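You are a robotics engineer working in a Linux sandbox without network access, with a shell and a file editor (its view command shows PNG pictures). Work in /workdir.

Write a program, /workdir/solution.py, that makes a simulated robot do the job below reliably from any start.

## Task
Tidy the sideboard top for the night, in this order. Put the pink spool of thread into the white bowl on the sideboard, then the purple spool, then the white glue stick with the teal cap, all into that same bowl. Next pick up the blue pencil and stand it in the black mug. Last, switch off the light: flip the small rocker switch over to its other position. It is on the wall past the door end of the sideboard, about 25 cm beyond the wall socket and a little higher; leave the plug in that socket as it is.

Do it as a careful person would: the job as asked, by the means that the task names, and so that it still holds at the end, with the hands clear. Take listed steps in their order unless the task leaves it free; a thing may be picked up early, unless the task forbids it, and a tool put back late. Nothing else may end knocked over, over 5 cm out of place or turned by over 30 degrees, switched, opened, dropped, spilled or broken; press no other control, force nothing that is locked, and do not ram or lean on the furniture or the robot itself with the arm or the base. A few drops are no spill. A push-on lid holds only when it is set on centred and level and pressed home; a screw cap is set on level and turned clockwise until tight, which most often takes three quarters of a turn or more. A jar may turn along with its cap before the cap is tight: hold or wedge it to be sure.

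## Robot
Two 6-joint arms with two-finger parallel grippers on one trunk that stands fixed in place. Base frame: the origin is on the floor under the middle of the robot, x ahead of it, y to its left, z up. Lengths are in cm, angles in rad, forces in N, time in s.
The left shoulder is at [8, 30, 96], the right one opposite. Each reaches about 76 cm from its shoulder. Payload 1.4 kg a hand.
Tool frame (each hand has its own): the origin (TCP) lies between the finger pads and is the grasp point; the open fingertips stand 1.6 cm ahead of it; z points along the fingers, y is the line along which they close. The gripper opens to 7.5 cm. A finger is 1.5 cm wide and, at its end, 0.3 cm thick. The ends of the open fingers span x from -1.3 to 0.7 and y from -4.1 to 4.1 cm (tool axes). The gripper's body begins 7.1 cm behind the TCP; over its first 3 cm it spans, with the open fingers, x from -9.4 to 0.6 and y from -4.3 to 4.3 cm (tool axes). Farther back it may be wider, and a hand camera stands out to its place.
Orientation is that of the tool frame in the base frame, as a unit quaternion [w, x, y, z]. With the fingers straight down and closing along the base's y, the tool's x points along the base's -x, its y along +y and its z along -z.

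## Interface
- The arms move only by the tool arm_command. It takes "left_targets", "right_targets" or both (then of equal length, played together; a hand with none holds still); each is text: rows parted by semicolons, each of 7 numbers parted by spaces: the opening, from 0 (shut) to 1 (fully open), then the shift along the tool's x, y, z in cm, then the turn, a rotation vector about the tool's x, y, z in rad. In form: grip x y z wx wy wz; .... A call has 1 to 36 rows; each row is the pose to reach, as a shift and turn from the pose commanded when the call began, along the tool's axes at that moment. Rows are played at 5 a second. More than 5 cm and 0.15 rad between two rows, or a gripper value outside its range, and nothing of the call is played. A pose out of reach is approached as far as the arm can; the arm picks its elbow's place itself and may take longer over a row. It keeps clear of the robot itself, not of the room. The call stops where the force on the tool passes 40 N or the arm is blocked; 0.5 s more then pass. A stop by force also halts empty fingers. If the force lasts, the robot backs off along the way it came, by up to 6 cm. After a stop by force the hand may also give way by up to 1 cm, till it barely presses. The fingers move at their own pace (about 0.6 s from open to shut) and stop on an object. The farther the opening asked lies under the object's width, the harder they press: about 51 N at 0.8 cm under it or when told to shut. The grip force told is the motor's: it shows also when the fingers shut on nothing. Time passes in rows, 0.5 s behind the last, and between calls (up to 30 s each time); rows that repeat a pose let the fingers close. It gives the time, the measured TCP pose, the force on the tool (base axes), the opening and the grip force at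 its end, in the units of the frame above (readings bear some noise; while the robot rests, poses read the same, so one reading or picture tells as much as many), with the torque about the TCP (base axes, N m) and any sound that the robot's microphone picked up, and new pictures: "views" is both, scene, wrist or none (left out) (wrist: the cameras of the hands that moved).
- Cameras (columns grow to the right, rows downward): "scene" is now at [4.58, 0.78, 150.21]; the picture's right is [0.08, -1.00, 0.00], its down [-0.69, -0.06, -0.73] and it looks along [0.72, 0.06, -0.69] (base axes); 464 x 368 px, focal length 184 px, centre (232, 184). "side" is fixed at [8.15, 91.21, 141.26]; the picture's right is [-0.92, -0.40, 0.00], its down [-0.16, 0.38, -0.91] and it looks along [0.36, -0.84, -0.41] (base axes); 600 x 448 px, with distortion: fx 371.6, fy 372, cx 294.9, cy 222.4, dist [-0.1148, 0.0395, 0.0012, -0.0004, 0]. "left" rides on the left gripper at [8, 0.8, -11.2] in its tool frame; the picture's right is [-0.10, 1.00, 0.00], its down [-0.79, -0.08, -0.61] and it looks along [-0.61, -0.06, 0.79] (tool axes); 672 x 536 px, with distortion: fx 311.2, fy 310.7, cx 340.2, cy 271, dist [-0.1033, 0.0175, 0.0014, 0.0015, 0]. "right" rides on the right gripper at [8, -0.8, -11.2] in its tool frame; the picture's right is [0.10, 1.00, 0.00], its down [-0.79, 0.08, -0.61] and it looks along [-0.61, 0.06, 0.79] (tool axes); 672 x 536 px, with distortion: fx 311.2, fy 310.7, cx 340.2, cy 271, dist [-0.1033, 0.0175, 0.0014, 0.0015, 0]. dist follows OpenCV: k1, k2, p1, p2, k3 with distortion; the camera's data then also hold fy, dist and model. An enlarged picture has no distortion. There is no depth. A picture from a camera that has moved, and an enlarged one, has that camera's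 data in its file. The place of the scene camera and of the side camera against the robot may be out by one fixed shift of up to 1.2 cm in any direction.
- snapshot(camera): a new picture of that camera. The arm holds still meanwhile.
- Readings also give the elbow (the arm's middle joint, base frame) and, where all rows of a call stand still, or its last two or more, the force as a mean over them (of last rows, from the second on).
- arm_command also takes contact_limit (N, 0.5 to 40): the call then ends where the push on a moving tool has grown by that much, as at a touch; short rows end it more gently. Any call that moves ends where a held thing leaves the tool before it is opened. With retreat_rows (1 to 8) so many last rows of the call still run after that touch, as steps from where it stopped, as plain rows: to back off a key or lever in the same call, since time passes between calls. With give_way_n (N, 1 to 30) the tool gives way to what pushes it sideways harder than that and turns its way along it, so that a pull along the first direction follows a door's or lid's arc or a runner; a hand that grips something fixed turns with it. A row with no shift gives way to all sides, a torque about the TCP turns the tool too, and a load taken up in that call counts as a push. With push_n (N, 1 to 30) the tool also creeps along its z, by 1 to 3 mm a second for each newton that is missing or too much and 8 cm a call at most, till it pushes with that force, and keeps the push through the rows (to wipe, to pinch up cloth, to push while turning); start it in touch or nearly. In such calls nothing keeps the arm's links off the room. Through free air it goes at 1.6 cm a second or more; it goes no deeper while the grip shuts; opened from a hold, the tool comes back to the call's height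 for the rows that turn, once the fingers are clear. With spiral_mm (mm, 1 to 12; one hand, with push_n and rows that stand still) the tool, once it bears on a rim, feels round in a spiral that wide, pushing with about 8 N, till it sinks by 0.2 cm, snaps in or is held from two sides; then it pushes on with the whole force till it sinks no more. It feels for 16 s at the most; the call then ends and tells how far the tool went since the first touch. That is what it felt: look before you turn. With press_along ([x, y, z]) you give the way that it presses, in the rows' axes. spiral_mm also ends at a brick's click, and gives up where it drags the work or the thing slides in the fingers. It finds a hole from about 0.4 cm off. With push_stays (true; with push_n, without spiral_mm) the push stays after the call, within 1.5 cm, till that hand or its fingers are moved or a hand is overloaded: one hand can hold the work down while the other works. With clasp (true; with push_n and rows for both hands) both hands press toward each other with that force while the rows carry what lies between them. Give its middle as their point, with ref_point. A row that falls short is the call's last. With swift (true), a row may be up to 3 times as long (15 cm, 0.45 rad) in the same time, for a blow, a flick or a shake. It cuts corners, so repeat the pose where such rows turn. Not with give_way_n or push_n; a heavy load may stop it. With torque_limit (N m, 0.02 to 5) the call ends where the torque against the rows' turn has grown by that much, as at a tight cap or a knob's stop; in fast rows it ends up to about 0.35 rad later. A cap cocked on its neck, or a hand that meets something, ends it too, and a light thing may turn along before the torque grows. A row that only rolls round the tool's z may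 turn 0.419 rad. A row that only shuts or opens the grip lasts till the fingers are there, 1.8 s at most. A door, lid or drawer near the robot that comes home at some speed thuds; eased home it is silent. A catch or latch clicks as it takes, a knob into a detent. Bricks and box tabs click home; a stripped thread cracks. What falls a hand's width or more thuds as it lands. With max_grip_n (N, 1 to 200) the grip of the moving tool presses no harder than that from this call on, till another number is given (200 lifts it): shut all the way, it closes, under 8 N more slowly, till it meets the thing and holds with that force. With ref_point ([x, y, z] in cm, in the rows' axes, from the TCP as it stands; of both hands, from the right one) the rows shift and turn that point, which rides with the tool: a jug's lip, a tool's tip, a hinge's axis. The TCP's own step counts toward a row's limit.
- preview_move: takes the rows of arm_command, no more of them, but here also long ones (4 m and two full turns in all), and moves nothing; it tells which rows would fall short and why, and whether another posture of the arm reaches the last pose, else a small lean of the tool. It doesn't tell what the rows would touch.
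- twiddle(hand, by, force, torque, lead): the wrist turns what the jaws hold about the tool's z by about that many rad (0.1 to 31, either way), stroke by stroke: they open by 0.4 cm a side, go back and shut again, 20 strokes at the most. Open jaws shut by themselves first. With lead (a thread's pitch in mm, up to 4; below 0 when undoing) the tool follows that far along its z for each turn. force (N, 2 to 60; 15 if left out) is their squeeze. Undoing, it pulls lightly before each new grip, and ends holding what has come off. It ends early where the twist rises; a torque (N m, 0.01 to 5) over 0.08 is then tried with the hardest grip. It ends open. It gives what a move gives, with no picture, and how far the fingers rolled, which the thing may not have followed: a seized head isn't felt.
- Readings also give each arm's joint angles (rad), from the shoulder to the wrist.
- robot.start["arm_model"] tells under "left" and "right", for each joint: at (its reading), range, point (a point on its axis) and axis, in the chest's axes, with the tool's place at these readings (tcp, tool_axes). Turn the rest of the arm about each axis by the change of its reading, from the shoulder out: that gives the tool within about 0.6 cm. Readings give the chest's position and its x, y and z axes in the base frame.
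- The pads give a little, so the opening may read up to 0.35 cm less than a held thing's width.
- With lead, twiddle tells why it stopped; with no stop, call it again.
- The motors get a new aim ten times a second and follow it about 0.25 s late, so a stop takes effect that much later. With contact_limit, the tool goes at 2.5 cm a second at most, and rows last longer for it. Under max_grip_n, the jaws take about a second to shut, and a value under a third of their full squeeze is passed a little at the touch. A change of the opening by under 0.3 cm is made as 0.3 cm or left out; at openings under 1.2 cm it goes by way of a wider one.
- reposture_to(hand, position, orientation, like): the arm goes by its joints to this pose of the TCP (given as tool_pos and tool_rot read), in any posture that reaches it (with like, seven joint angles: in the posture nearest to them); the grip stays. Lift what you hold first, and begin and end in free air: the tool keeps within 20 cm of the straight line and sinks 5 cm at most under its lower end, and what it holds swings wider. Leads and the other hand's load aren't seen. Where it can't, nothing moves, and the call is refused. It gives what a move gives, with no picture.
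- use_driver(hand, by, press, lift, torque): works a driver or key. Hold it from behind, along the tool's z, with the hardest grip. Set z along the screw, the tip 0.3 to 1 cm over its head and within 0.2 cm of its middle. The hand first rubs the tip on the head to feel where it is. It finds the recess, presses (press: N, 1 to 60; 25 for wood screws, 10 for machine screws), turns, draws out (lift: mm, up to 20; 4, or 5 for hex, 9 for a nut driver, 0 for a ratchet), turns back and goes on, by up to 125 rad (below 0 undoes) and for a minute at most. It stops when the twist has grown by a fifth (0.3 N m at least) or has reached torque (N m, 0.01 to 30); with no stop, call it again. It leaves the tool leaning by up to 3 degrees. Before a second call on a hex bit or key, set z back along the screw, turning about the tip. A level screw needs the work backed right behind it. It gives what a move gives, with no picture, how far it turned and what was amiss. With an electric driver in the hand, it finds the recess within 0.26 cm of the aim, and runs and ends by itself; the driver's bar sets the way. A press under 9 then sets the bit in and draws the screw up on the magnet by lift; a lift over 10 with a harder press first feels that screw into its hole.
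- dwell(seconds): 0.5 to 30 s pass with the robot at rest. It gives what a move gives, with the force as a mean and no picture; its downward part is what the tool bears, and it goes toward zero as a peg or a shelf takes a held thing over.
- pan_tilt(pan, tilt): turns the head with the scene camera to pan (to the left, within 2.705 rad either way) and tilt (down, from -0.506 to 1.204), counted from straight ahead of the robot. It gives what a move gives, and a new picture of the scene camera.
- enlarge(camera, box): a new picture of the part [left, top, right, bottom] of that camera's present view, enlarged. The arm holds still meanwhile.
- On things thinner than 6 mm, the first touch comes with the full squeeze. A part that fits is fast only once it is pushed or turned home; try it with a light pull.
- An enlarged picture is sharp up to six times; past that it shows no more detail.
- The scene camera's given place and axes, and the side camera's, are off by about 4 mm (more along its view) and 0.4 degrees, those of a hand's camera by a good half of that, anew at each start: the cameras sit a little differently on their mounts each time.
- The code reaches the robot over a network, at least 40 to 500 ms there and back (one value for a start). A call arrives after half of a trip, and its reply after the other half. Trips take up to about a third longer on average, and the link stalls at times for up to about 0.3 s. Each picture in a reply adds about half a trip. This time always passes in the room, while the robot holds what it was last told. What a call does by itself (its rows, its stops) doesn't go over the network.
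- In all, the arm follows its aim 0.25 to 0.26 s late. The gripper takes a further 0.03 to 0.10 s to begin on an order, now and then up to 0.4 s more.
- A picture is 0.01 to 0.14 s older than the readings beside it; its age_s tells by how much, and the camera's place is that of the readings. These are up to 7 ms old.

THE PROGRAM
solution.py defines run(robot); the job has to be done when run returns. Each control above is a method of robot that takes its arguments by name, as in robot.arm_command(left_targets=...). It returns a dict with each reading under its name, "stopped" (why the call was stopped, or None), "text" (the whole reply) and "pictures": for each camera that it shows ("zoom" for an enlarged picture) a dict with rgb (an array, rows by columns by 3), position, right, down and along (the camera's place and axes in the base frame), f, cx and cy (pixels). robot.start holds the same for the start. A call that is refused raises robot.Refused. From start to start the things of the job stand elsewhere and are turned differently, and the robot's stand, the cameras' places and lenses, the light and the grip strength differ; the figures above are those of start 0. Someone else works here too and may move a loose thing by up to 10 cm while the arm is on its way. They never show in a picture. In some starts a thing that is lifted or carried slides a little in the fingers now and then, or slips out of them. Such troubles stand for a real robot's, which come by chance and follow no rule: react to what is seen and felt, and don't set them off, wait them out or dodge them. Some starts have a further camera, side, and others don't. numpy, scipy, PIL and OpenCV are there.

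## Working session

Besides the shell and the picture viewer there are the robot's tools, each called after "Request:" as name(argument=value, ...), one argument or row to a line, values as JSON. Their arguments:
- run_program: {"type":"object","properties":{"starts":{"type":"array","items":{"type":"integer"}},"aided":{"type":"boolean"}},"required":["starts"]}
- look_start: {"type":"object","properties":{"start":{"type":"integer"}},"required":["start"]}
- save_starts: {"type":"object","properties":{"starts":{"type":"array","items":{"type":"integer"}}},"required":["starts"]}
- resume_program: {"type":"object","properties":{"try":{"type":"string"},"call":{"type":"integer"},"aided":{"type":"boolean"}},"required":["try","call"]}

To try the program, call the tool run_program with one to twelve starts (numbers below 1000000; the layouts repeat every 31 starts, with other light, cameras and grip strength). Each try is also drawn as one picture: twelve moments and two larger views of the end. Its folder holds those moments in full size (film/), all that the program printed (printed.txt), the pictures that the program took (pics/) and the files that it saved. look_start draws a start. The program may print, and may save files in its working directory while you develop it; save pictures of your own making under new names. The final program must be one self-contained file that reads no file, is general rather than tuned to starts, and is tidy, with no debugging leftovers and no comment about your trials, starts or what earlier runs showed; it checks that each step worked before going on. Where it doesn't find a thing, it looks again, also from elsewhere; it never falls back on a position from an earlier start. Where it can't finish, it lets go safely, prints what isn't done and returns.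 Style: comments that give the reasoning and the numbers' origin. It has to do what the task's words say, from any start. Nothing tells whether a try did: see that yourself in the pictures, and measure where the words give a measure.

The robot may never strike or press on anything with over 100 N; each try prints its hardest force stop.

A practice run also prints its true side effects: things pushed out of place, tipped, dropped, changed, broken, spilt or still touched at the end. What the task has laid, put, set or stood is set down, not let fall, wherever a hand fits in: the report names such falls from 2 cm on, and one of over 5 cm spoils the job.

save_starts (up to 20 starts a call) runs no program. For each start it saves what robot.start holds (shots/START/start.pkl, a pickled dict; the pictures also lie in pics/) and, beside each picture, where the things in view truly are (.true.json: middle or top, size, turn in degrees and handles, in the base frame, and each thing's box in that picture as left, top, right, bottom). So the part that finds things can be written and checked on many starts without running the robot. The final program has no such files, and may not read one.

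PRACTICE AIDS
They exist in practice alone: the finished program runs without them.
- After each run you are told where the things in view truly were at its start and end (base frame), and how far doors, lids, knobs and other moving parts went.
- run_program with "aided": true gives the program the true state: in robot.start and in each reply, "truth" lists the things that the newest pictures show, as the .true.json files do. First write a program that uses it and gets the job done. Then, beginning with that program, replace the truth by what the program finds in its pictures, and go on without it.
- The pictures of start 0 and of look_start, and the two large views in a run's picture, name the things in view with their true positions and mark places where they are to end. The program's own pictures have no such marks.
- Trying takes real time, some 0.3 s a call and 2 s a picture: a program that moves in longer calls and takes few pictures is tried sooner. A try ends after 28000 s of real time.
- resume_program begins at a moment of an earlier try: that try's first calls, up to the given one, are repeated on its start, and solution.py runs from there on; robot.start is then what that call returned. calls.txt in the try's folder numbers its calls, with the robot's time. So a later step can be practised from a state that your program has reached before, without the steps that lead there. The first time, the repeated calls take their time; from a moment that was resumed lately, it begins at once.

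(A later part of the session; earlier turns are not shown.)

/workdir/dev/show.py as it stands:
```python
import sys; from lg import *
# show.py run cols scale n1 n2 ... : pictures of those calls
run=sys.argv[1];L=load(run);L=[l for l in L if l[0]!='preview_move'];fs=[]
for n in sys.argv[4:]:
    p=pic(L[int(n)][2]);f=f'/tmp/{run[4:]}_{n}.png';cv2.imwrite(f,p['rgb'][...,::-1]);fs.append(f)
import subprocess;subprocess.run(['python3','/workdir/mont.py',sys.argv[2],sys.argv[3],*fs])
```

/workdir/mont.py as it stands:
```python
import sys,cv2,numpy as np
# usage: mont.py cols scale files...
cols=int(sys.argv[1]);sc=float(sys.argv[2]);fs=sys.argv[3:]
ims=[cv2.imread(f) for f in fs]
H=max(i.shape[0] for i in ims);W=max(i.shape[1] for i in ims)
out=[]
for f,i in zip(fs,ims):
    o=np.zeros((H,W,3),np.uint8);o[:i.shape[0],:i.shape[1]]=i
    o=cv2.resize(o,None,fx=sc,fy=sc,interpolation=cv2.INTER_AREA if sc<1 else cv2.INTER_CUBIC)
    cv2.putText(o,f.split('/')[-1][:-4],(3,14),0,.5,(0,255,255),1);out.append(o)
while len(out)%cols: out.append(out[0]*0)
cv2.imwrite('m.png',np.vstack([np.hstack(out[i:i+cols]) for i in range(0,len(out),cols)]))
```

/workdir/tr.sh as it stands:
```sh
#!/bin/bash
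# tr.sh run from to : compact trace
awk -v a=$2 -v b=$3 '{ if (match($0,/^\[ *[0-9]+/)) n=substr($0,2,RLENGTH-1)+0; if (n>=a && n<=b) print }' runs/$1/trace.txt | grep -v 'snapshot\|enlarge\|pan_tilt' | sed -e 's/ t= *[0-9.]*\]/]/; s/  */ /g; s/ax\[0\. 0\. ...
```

View /workdir/m.png

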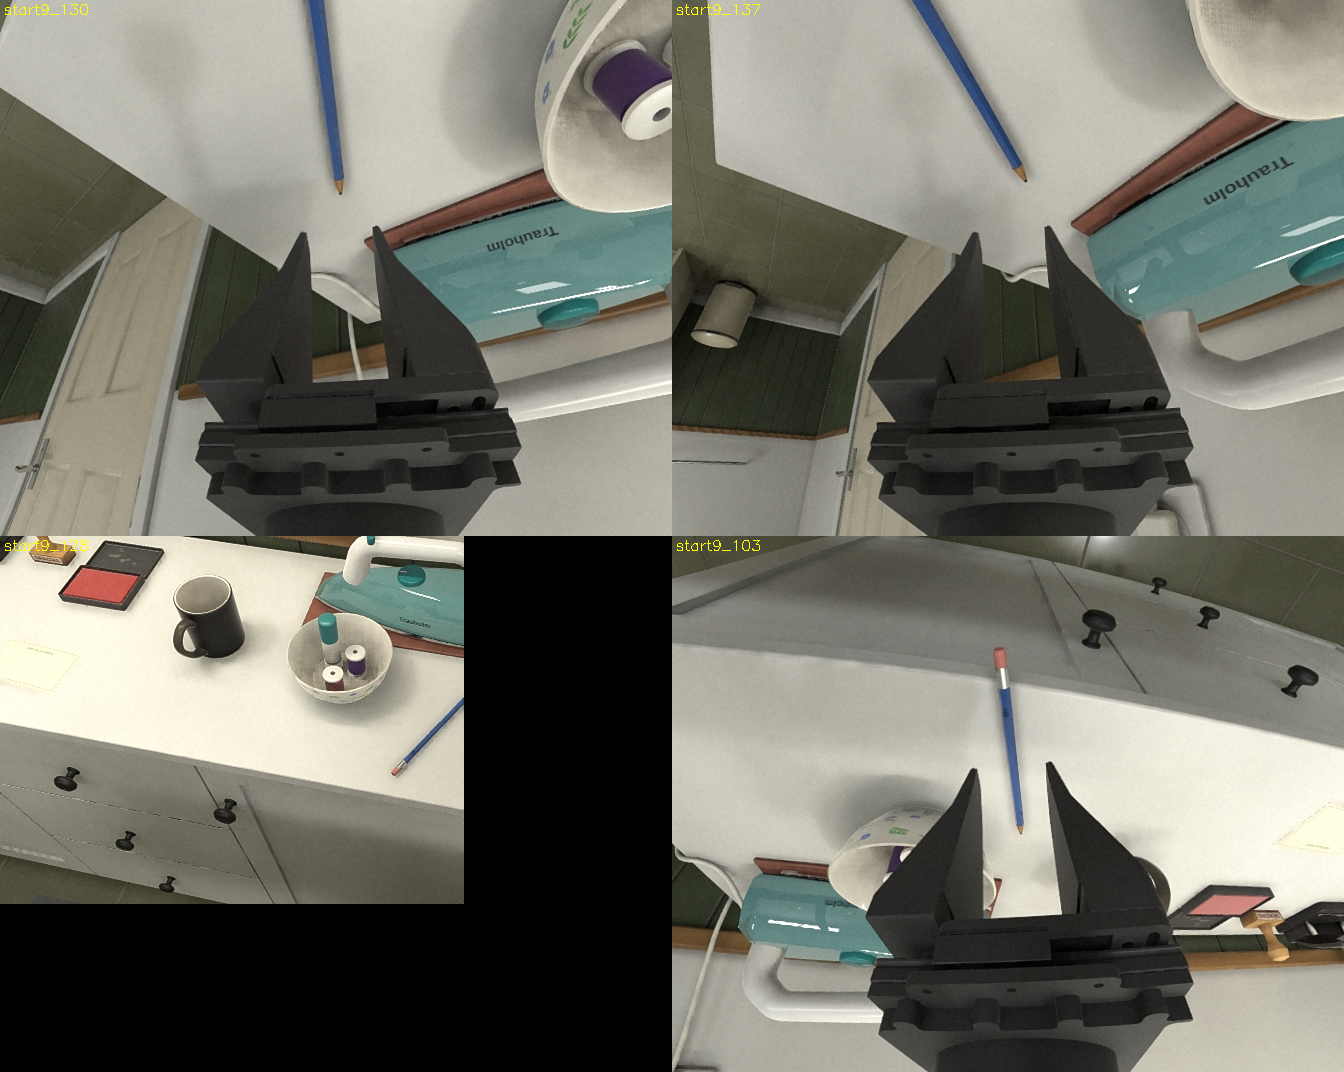

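```bash
cd /workdir; for s in 2 11 12 13; do echo == $s; awk '/======== pencil/{f=1} /put_away pencil/{f=0} f' runs/010_start$s/trace.txt | awk '/leave /{g=1} g' | grep -v '^  \|snapshot\|enlarge\|pan_tilt' | cut -c1-190; done; grep 'MOVED\|SETBACK\|feel ended' runs/010_start13/trace.txt | cut -c1-150
```

```text
== 2
[124 t= 186.0] leave left [56.88 32.18 93.54] yt(-1, 69) $0.00 (0.6s)
[125 t= 187.5]    l rows=4 pos=[ 57.01  32.48 104.48] F=[-1. -1.  1.] open=0.55 gf=51.8 IH[0.4 0.1 0.5] z[91.0, 107.9]   
[126 t= 189.1]    l rows=5 pos=[ 56.88  32.48 102.47] F=[-0. -0.  2.] open=0.55 gf=51.8 IH[ 0.4 -0.   0.5] z[89.0, 105.9]   
[127 t= 190.8]    l rows=6 pos=[ 56.93  32.51 100.03] F=[ 0. -0.  3.] open=0.55 gf=52.0 IH[0.4 0.  0.5] z[86.6, 103.5]   
[128 t= 192.6]    l rows=6 pos=[56.82 32.46 97.67] F=[0. 0. 2.] open=0.55 gf=52.2 IH[0.4 0.2 0.4] z[84.2, 101.1]   
[129 t= 194.3]    l rows=6 pos=[56.88 32.29 94.96] F=[-0.  1.  3.] open=0.55 gf=51.6 IH[0.4 0.2 0.4] z[81.5, 98.4]   
[129 t= 194.3] feel line=[56.88 32.18 93.54]
[130 t= 195.7]    l rows=4 pos=[56.77 32.24 94.12] F=[1. 1. 2.] open=0.55 gf=51.6 IH[0.4 0.1 0.4] z[80.6, 97.6]   
[131 t= 197.0]    l rows=4 pos=[56.98 32.26 94.03] F=[-1.  1.  3.] open=0.55 gf=51.4 IH[0.3 0.2 0.4] z[80.6, 97.5]   
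[132 t= 198.4]    l rows=4 pos=[57.31 32.24 93.95] F=[-1.  2.  4.] open=0.55 gf=52.4 IH[0.2 0.1 0.4] z[80.6, 97.5]   
[133 t= 199.7]    l rows=4 pos=[57.32 32.23 94.05] F=[-1.  1. -1.] open=0.55 gf=51.6 IH[0.3 0.1 0.5] z[80.6, 97.5]   
[133 t= 199.7] feel ended -0.51 past (0.0s)
[134 t= 204.4] MOVED pencil [59.0, 31.4, 89.1] [57.9, 31.6, 87.8] z [80.6, 97.5] [80.5, 95.1] tilt 125
[134 t= 204.4]    l rows=18 pos=[56.88 32.14 93.21] F=[ 1.  0. -1.] open=6.07 gf=0.1    
[135 t= 206.3] MOVED pencil [57.9, 31.6, 87.8] [57.3, 31.3, 87.8] z [80.5, 95.1] [80.5, 95.0] tilt 126
[135 t= 206.3]    l rows=7 pos=[54.84 33.05 97.36] F=[ 1. -0. -3.] open=6.07 gf=0.0    
[136 t= 210.3]    l rows=17 pos=[ 25.37  54.64 105.29] F=[-1. -3. -4.] open=6.07 gf=0.2    
[139 t= 211.4] survey missing=[]
== 11
[120 t= 202.8] leave left [54.93 34.8  93.53] yt(2, 69) $0.00 (0.6s)
[121 t= 204.8]    l rows=3 pos=[ 55.02  34.98 104.18] F=[2. 0. 2.] open=0.54 gf=49.6 IH[-0.9 -0.2 -0.6] z[92.0, 108.9]   
[122 t= 206.6]    l rows=5 pos=[ 54.87  35.11 102.72] F=[-0.  0.  2.] open=0.54 gf=50.2 IH[-0.8 -0.3 -0.6] z[90.6, 107.4]   
[123 t= 208.5]    l rows=6 pos=[ 54.97  35.05 100.04] F=[-0.  0.  1.] open=0.54 gf=50.1 IH[-0.8 -0.2 -0.6] z[87.9, 104.8]   
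[124 t= 210.4]    l rows=6 pos=[55.   34.99 97.61] F=[0. 0. 2.] open=0.54 gf=49.8 IH[-0.8 -0.2 -0.6] z[85.5, 102.4]   
[125 t= 212.4]    l rows=6 pos=[54.84 34.93 94.96] F=[-0.  0.  2.] open=0.54 gf=50.0 IH[-0.8 -0.1 -0.6] z[82.8, 99.7]   
[125 t= 212.4] feel line=[54.93 34.8  93.53]
[126 t= 213.9]    l rows=4 pos=[54.88 34.78 94.18] F=[-3.  0.  2.] open=0.54 gf=49.9 IH[-0.9 -0.1 -0.6] z[82.0, 98.9]   
[127 t= 215.4]    l rows=4 pos=[54.94 34.83 93.59] F=[0. 0. 2.] open=0.54 gf=50.5 IH[-0.9 -0.1 -0.6] z[81.4, 98.3]   
[128 t= 216.9]    l rows=4 pos=[54.95 34.83 92.95] F=[0. 1. 2.] open=0.54 gf=49.9 IH[-0.8 -0.2 -0.6] z[80.8, 97.7]   
[129 t= 218.4]    l rows=4 pos=[55.19 34.81 92.73] F=[-0.  1.  2.] open=0.54 gf=50.2 IH[-0.9 -0.1 -0.6] z[80.7, 97.5]   
[130 t= 220.0]    l rows=4 pos=[55.34 34.84 92.63] F=[-0.  0.  4.] open=0.54 gf=50.3 IH[-1.  -0.1 -0.7] z[80.7, 97.5]   
[131 t= 221.6]    l rows=4 pos=[55.3  34.82 92.69] F=[ 0.  1. -1.] open=0.54 gf=50.3 IH[-1.  -0.1 -0.6] z[80.7, 97.5]   
[131 t= 221.6] feel ended 0.84 past (0.0s)
[132 t= 225.9] MOVED pencil [57.8, 33.3, 89.1] [56.4, 32.8, 87.8] z [80.7, 97.5] [80.6, 95.1] tilt 114
[132 t= 225.9]    l rows=18 pos=[54.81 34.8  91.9 ] F=[ 0.  1. -2.] open=5.82 gf=0.1    
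[133 t= 228.3]    l rows=8 pos=[52.68 35.67 97.36] F=[ 3. -0. -4.] open=5.82 gf=0.0    
[134 t= 232.0]    l rows=15 pos=[ 24.06  55.71 104.99] F=[-2. -2. -4.] open=5.82 gf=0.1    
[137 t= 233.3] survey missing=[]
== 12
[120 t= 182.8] leave left [55.97 40.37 93.7 ] yt(8, 69) $0.00 (0.6s)
[121 t= 184.4]    l rows=3 pos=[ 56.04  40.64 104.71] F=[-5. -3. -2.] open=0.61 gf=59.5 IH[ 1.9 -0.1  1.5] z[91.4, 108.3]   
[122 t= 185.9]    l rows=5 pos=[ 56.08  40.62 103.17] F=[1. 1. 2.] open=0.61 gf=60.1 IH[ 2.  -0.   1.5] z[89.9, 106.8]   
[123 t= 187.9]    l rows=7 pos=[ 55.97  40.67 100.22] F=[-0. -1.  2.] open=0.57 gf=59.7 IH[ 1.9 -0.   1.5] z[86.9, 103.8]   
[124 t= 189.7]    l rows=6 pos=[55.83 40.45 97.58] F=[1. 2. 4.] open=0.53 gf=60.1 IH[1.9 0.1 1.6] z[84.3, 101.2]   
[125 t= 191.4]    l rows=6 pos=[56.1  40.48 95.24] F=[1. 0. 4.] open=0.53 gf=59.9 IH[1.8 0.1 1.5] z[82.0, 98.9]   
[125 t= 191.4] feel line=[55.97 40.37 93.7 ]
[126 t= 192.8]    l rows=4 pos=[56.08 40.37 94.44] F=[-1.  0.  1.] open=0.53 gf=60.2 IH[1.9 0.2 1.5] z[81.2, 98.1]   
[127 t= 194.2]    l rows=4 pos=[56.03 40.4  93.89] F=[-0. -1.  5.] open=0.53 gf=60.3 IH[1.8 0.2 1.5] z[80.7, 97.6]   
[128 t= 195.5]    l rows=4 pos=[56.22 40.42 93.85] F=[-1. -0.  4.] open=0.53 gf=59.9 IH[1.9 0.1 1.5] z[80.7, 97.6]   
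[129 t= 196.9]    l rows=4 pos=[56.17 40.4  93.8 ] F=[-0. -1.  4.] open=0.53 gf=59.9 IH[1.9 0.1 1.4] z[80.7, 97.6]   
[130 t= 198.3]    l rows=4 pos=[56.15 40.39 93.93] F=[ 0. -1. -2.] open=0.53 gf=60.3 IH[2.  0.2 1.4] z[80.7, 97.6]   
[130 t= 198.3] feel ended -0.23 past (0.0s)
[131 t= 202.4] MOVED pencil [57.6, 39.0, 89.1] [57.0, 40.1, 88.7] z [80.7, 97.6] [80.6, 96.8] tilt 78
[131 t= 202.4]    l rows=18 pos=[55.69 40.26 92.95] F=[ 0. -0. -1.] open=5.81 gf=0.0    
[132 t= 204.4]    l rows=7 pos=[53.95 40.98 97.51] F=[-0. -1. -2.] open=5.81 gf=0.0    
[133 t= 208.0]    l rows=15 pos=[ 26.04  55.33 103.29] F=[-0. -1.  0.] open=5.81 gf=0.0    
[136 t= 209.1] survey missing=[]
== 13
[141 t= 232.2] leave left [56.88 37.6  93.67] yt(5, 69) $0.00 (0.5s)
[142 t= 233.8]    l rows=3 pos=[ 56.89  37.97 104.61] F=[ 1. -0.  1.] open=0.54 gf=52.4 IH[0.2 0.1 0.1] z[91.7, 108.6]   
[143 t= 235.4]    l rows=5 pos=[ 56.88  37.85 102.72] F=[ 0. -0.  1.] open=0.54 gf=52.0 IH[ 0.2 -0.   0.1] z[89.8, 106.7]   
[144 t= 237.3]    l rows=6 pos=[ 56.89  37.81 100.26] F=[-0.  1.  1.] open=0.54 gf=52.0 IH[ 0.2 -0.   0. ] z[87.3, 104.2]   
[145 t= 239.2]    l rows=6 pos=[56.83 37.77 97.61] F=[ 0. -0.  2.] open=0.54 gf=51.9 IH[0.2 0.  0.1] z[84.6, 101.6]   
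[146 t= 241.0]    l rows=6 pos=[56.9  37.57 95.08] F=[0. 0. 2.] open=0.54 gf=52.0 IH[0.2 0.  0. ] z[82.1, 99.1]   
[146 t= 241.0] feel line=[56.88 37.6  93.67]
[147 t= 242.5]    l rows=4 pos=[56.87 37.61 94.43] F=[ 1. -0.  2.] open=0.54 gf=52.2 IH[ 0.1 -0.   0.1] z[81.5, 98.4]   
[148 t= 243.9]    l rows=4 pos=[56.95 37.58 93.66] F=[ 0. -0.  2.] open=0.54 gf=52.3 IH[ 0.1 -0.1  0.1] z[80.7, 97.6]   
[149 t= 245.4]    l rows=4 pos=[57.05 37.68 93.55] F=[-1.  0.  2.] open=0.54 gf=51.6 IH[ 0.2 -0.1  0.1] z[80.7, 97.6]   
[150 t= 246.8]    l rows=4 pos=[57.21 37.68 93.48] F=[-1. -0.  4.] open=0.54 gf=52.2 IH[ 0.1 -0.2  0.1] z[80.7, 97.6]   
[151 t= 248.3]    l rows=4 pos=[57.25 37.65 93.55] F=[-0.  0. -2.] open=0.54 gf=52.0 IH[ 0.2 -0.1  0. ] z[80.7, 97.6]   
[151 t= 248.3] feel ended 0.12 past (0.0s)
[152 t= 253.0] MOVED pencil [58.8, 37.2, 89.1] [57.8, 37.9, 88.8] z [80.7, 97.6] [80.7, 97.0] tilt 91
[152 t= 253.0]    l rows=18 pos=[56.73 37.54 92.63] F=[ 0.  1. -1.] open=6.09 gf=0.0    
[153 t= 255.1]    l rows=7 pos=[54.75 38.32 97.61] F=[ 0. -1. -2.] open=6.09 gf=0.1    
[154 t= 258.6]    l rows=14 pos=[ 25.38  54.43 104.6 ] F=[ 1. -0. -2.] open=6.09 gf=0.0    
[157 t= 259.7] survey missing=[]
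[ 15 t=  23.5] MOVED bowl [49.0, 10.0, 83.0] [47.1, 14.8, 83.0] z [80.0, 86.1] [80.0, 86.1] tilt 0
[ 41 t=  61.1] feel ended 0.08 past (0.0s)
[ 70 t= 110.2] feel ended 0.65 past (0.0s)
[ 86 t= 136.5] MOVED glue stick [35.5, 1.2, 84.8] [35.7, 1.4, 84.8] z [80.0, 89.7] [80.0, 89.7] tilt 0
[ 98 t= 156.6] feel ended -0.20 past (0.0s)
[112 t= 180.1] SETBACK inspect the pencil is no longer where it was
[132 t= 214.7] feel ended 0.30 past (0.0s)
[151 t= 248.3] feel ended 0.12 past (0.0s)
[152 t= 253.0] MOVED pencil [58.8, 37.2, 89.1] [57.8, 37.9, 88.8] z [80.7, 97.6] [80.7, 97.0] tilt 91
[171 t= 278.3] feel ended -0.17 past (0.0s)
```

View /workdir/runs/010_start11/film.png

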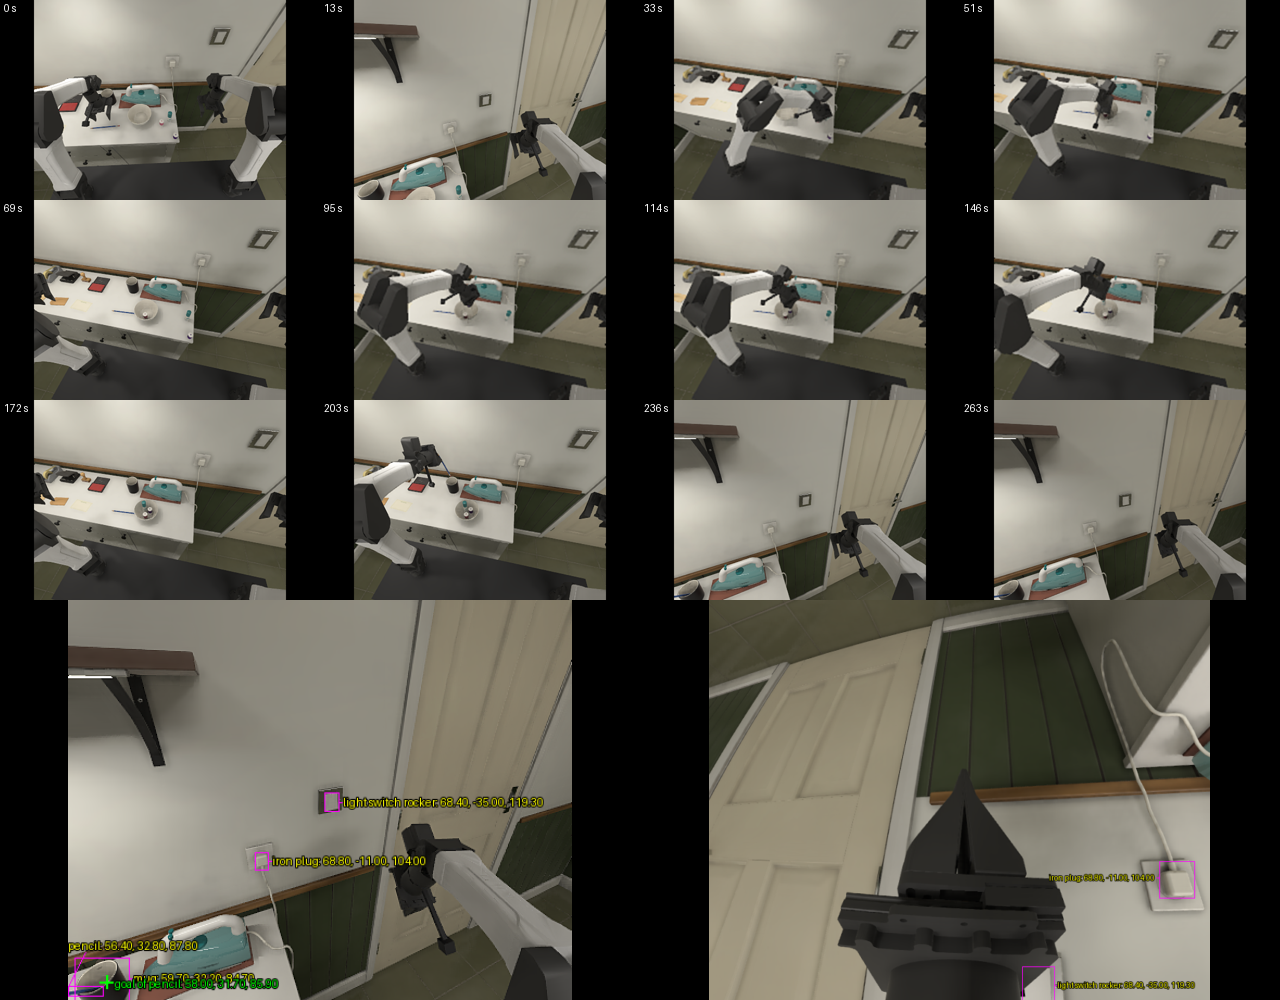

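```bash
cd /workdir; awk '/======== pencil/{f=1} /leave /{if(f)exit} f' runs/010_start12/trace.txt | grep -v '^  \|snapshot\|enlarge\|pan_tilt' | cut -c1-170; ./tr.sh 010_start13 108 113 | grep -v '^ '; python3 dev/show.py 010_start13 2 1 112
```

```text
[100 t= 151.4] ======== pencil
[100 t= 151.4] plan_grasp left [39.7  41.44 81.76] yt(86, -20) $0.55 (0.4s)
[100 t= 151.4] travel left [39.7  41.44 88.76] yt(86, -20)
[101 t= 155.6]    l rows=13 pos=[39.28 41.62 88.77] F=[-4. -2. -1.] open=3.15 gf=0.1    
[102 t= 155.6] look twist=[-2.7   2.79 -1.69] yt(86, -18) (0.1s)
[102 t= 155.6] register pencil moved=False offset=[ 0.39 -0.43 -0.75] (0.0s)
[102 t= 155.6] notice False (0.0s)
[102 t= 155.6] inspect moved=False pencil: [39.38 36.45 80.4 ] ax[0.07 1.   0.  ] s1.00 err[-0.22  0.55  0.  ] (0.1s)
[102 t= 155.6] descend left [39.73 41.44 81.76] yt(86, -20) $0.55
[103 t= 157.2]    l rows=4 pos=[39.89 41.12 87.2 ] F=[-1. -1.  1.] open=3.15 gf=0.0    
[104 t= 158.6]    l rows=4 pos=[39.69 41.3  84.15] F=[0. 0. 1.] open=3.15 gf=0.1    
[105 t= 158.6] look twist=[-2.61  3.01 -1.57] yt(85, -20) (0.1s)
[106 t= 160.1]    l rows=4 pos=[39.86 41.43 83.01] F=[0. 1. 2.] open=3.15 gf=0.2    
[106 t= 160.1] feel line=[39.73 41.44 81.76]
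[107 t= 161.5]    l rows=4 pos=[39.87 41.48 82.39] F=[-0.  0.  1.] open=3.15 gf=0.0    
[108 t= 162.8]    l rows=4 pos=[39.75 41.38 81.64] F=[ 0. -1.  3.] open=3.15 gf=0.1    
[109 t= 164.2]    l rows=4 pos=[39.81 41.43 80.92] F=[ 0. -0.  2.] open=3.15 gf=0.0    
[110 t= 165.6]    l rows=4 pos=[39.77 41.44 80.62] F=[1. 1. 5.] open=3.15 gf=0.1    
[111 t= 166.9]    l rows=4 pos=[39.84 41.45 80.55] F=[-1. -1.  7.] open=3.15 gf=0.2    
[112 t= 168.3]    l rows=4 pos=[39.78 41.43 80.68] F=[4. 2. 3.] open=3.15 gf=0.0    
[112 t= 168.3] feel ended 1.08 past (0.0s)
[113 t= 169.9] MOVED pencil [39.6, 35.9, 80.4] [39.3, 35.9, 80.4] z [80.0, 80.8] [80.0, 80.8] tilt 3
[113 t= 169.9]    l rows=4 pos=[39.59 41.35 81.73] F=[3. 2. 3.] open=0.61 gf=59.8    
[114 t= 172.1]    l rows=8 pos=[39.46 41.22 87.42] F=[-0. -0. -2.] open=0.61 gf=60.4 IH[ 1.1 -0.7  0.2] z[85.5, 86.5]   
[114 t= 172.1] descend -> True held=(array([4.19, 0.  , 3.04]), array([-0.94, -0.  , -0.35])) (0.1s)
[114 t= 172.1] place
[114 t= 172.1] travel left [ 51.64  36.75 100.06] yt(8, 40)
[115 t= 177.6]    l rows=24 pos=[ 51.84  36.87 100.41] F=[ 1.  0. -1.] open=0.61 gf=59.9 IH[ 1.2 -0.5  1. ] z[85.9, 101.0]   
[116 t= 177.6] look twist=[ 0.76  4.29 -1.14] yt(6, 39) (0.1s)
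[116 t= 177.6] measure mug: [57.32 36.75 87.36] ax[0. 0. 1.] s0.90 err[-0.78 -0.59  2.66] (0.1s)
[116 t= 177.6] register mug moved=False offset=[ 0.98  0.13 -2.28] (0.0s)
[116 t= 177.6] travel left [ 55.92  40.71 105.2 ] yt(8, 69)
[117 t= 181.5]    l rows=15 pos=[ 55.38  40.51 105.75] F=[-4. -2. -3.] open=0.61 gf=59.9 IH[ 2.  -0.1  1.5] z[92.4, 109.3]   
[118 t= 181.5] look twist=[ 0.08  4.73 -1.7 ] yt(9, 69) (0.1s)
[118 t= 181.5] measure mug: None (0.1s)
[120 t= 182.8] vessel_moved False (0.0s)
[120 t= 182.8] notice False (0.0s)
[108] r rows=14 pos=[ 37.83 -4.21 100.23] F=[-2. -3. -1.] open=7.51 
[109] look twist=[ 1.22 -0.96 0.48] yt(40, 20) 
[109] survey missing=[]
[109] plan_grasp left [42.14 33.07 81.6 ] yt(57, 0) $0.59 
[109] travel left [42.14 33.07 88.6 ] yt(57, 0)
[110] r rows=14 pos=[ 36. -39.89 100.87] F=[ 1. 0. -0.] open=7.51 
[111] l rows=13 pos=[41.95 32.86 89.06] F=[-5. -0. -2.] open=3.16 
[112] look twist=[-1.29 -1.4 -1.3 ] yt(57, 2) 
[112] SETBACK inspect the pencil is no longer where it was
[113] l rows=4 pos=[41.88 32.83 91.02] F=[ 1. 1. -3.] open=3.16 
```

View /workdir/m.png

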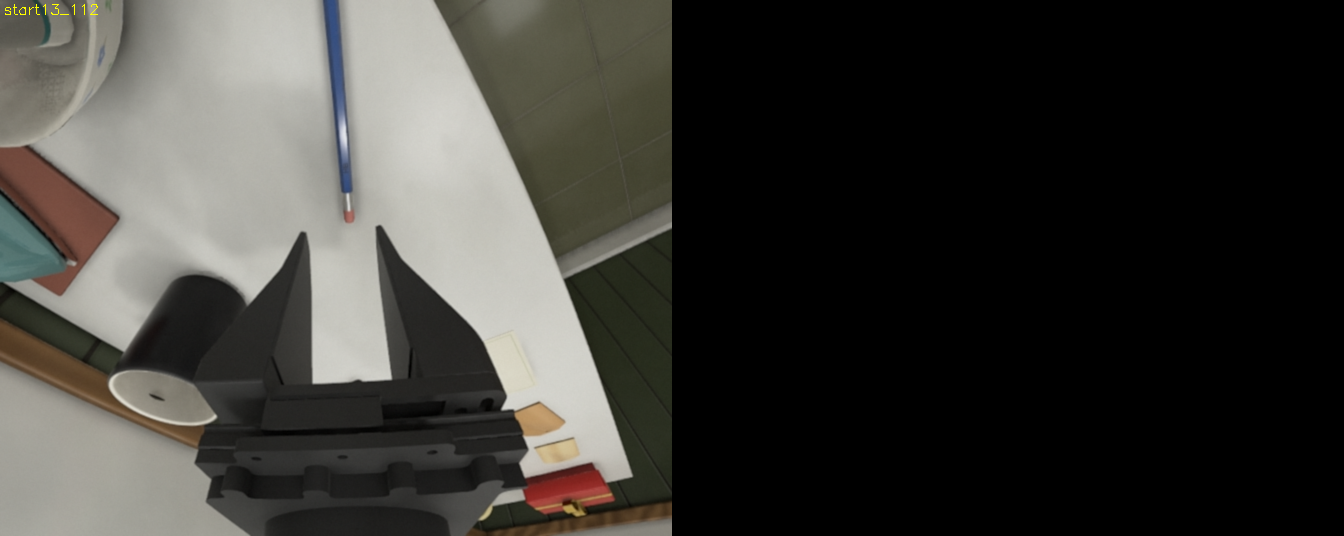

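```bash
cd /workdir; grep -n '^\[10[2-7]' runs/010_start13/trace.txt | cut -c1-150; python3 dev/show.py 010_start13 2 1.3 103 104 107 109
```

```text
210:[102 t= 166.3]    pan_tilt {'pan': 0.2, 'tilt': 0.95}
211:[103 t= 166.3]    enlarge {'camera': 'scene', 'box': [179, 136, 338, 267]}
212:[104 t= 166.3]    enlarge {'camera': 'scene', 'box': [87, 126, 250, 247]}
213:[104 t= 166.3] survey missing=[]
219:[104 t= 166.3] put_away glue stick -> True (1.8s)
220:[104 t= 166.3] ======== pencil
221:[105 t= 168.3]    pan_tilt {'pan': 0.2, 'tilt': 0.95}
222:[106 t= 168.3]    enlarge {'camera': 'scene', 'box': [179, 136, 338, 267]}
223:[107 t= 168.3]    enlarge {'camera': 'scene', 'box': [87, 126, 250, 247]}
224:[107 t= 168.3] travel right [ 38.  -4. 100.] yt(40, 20)
```

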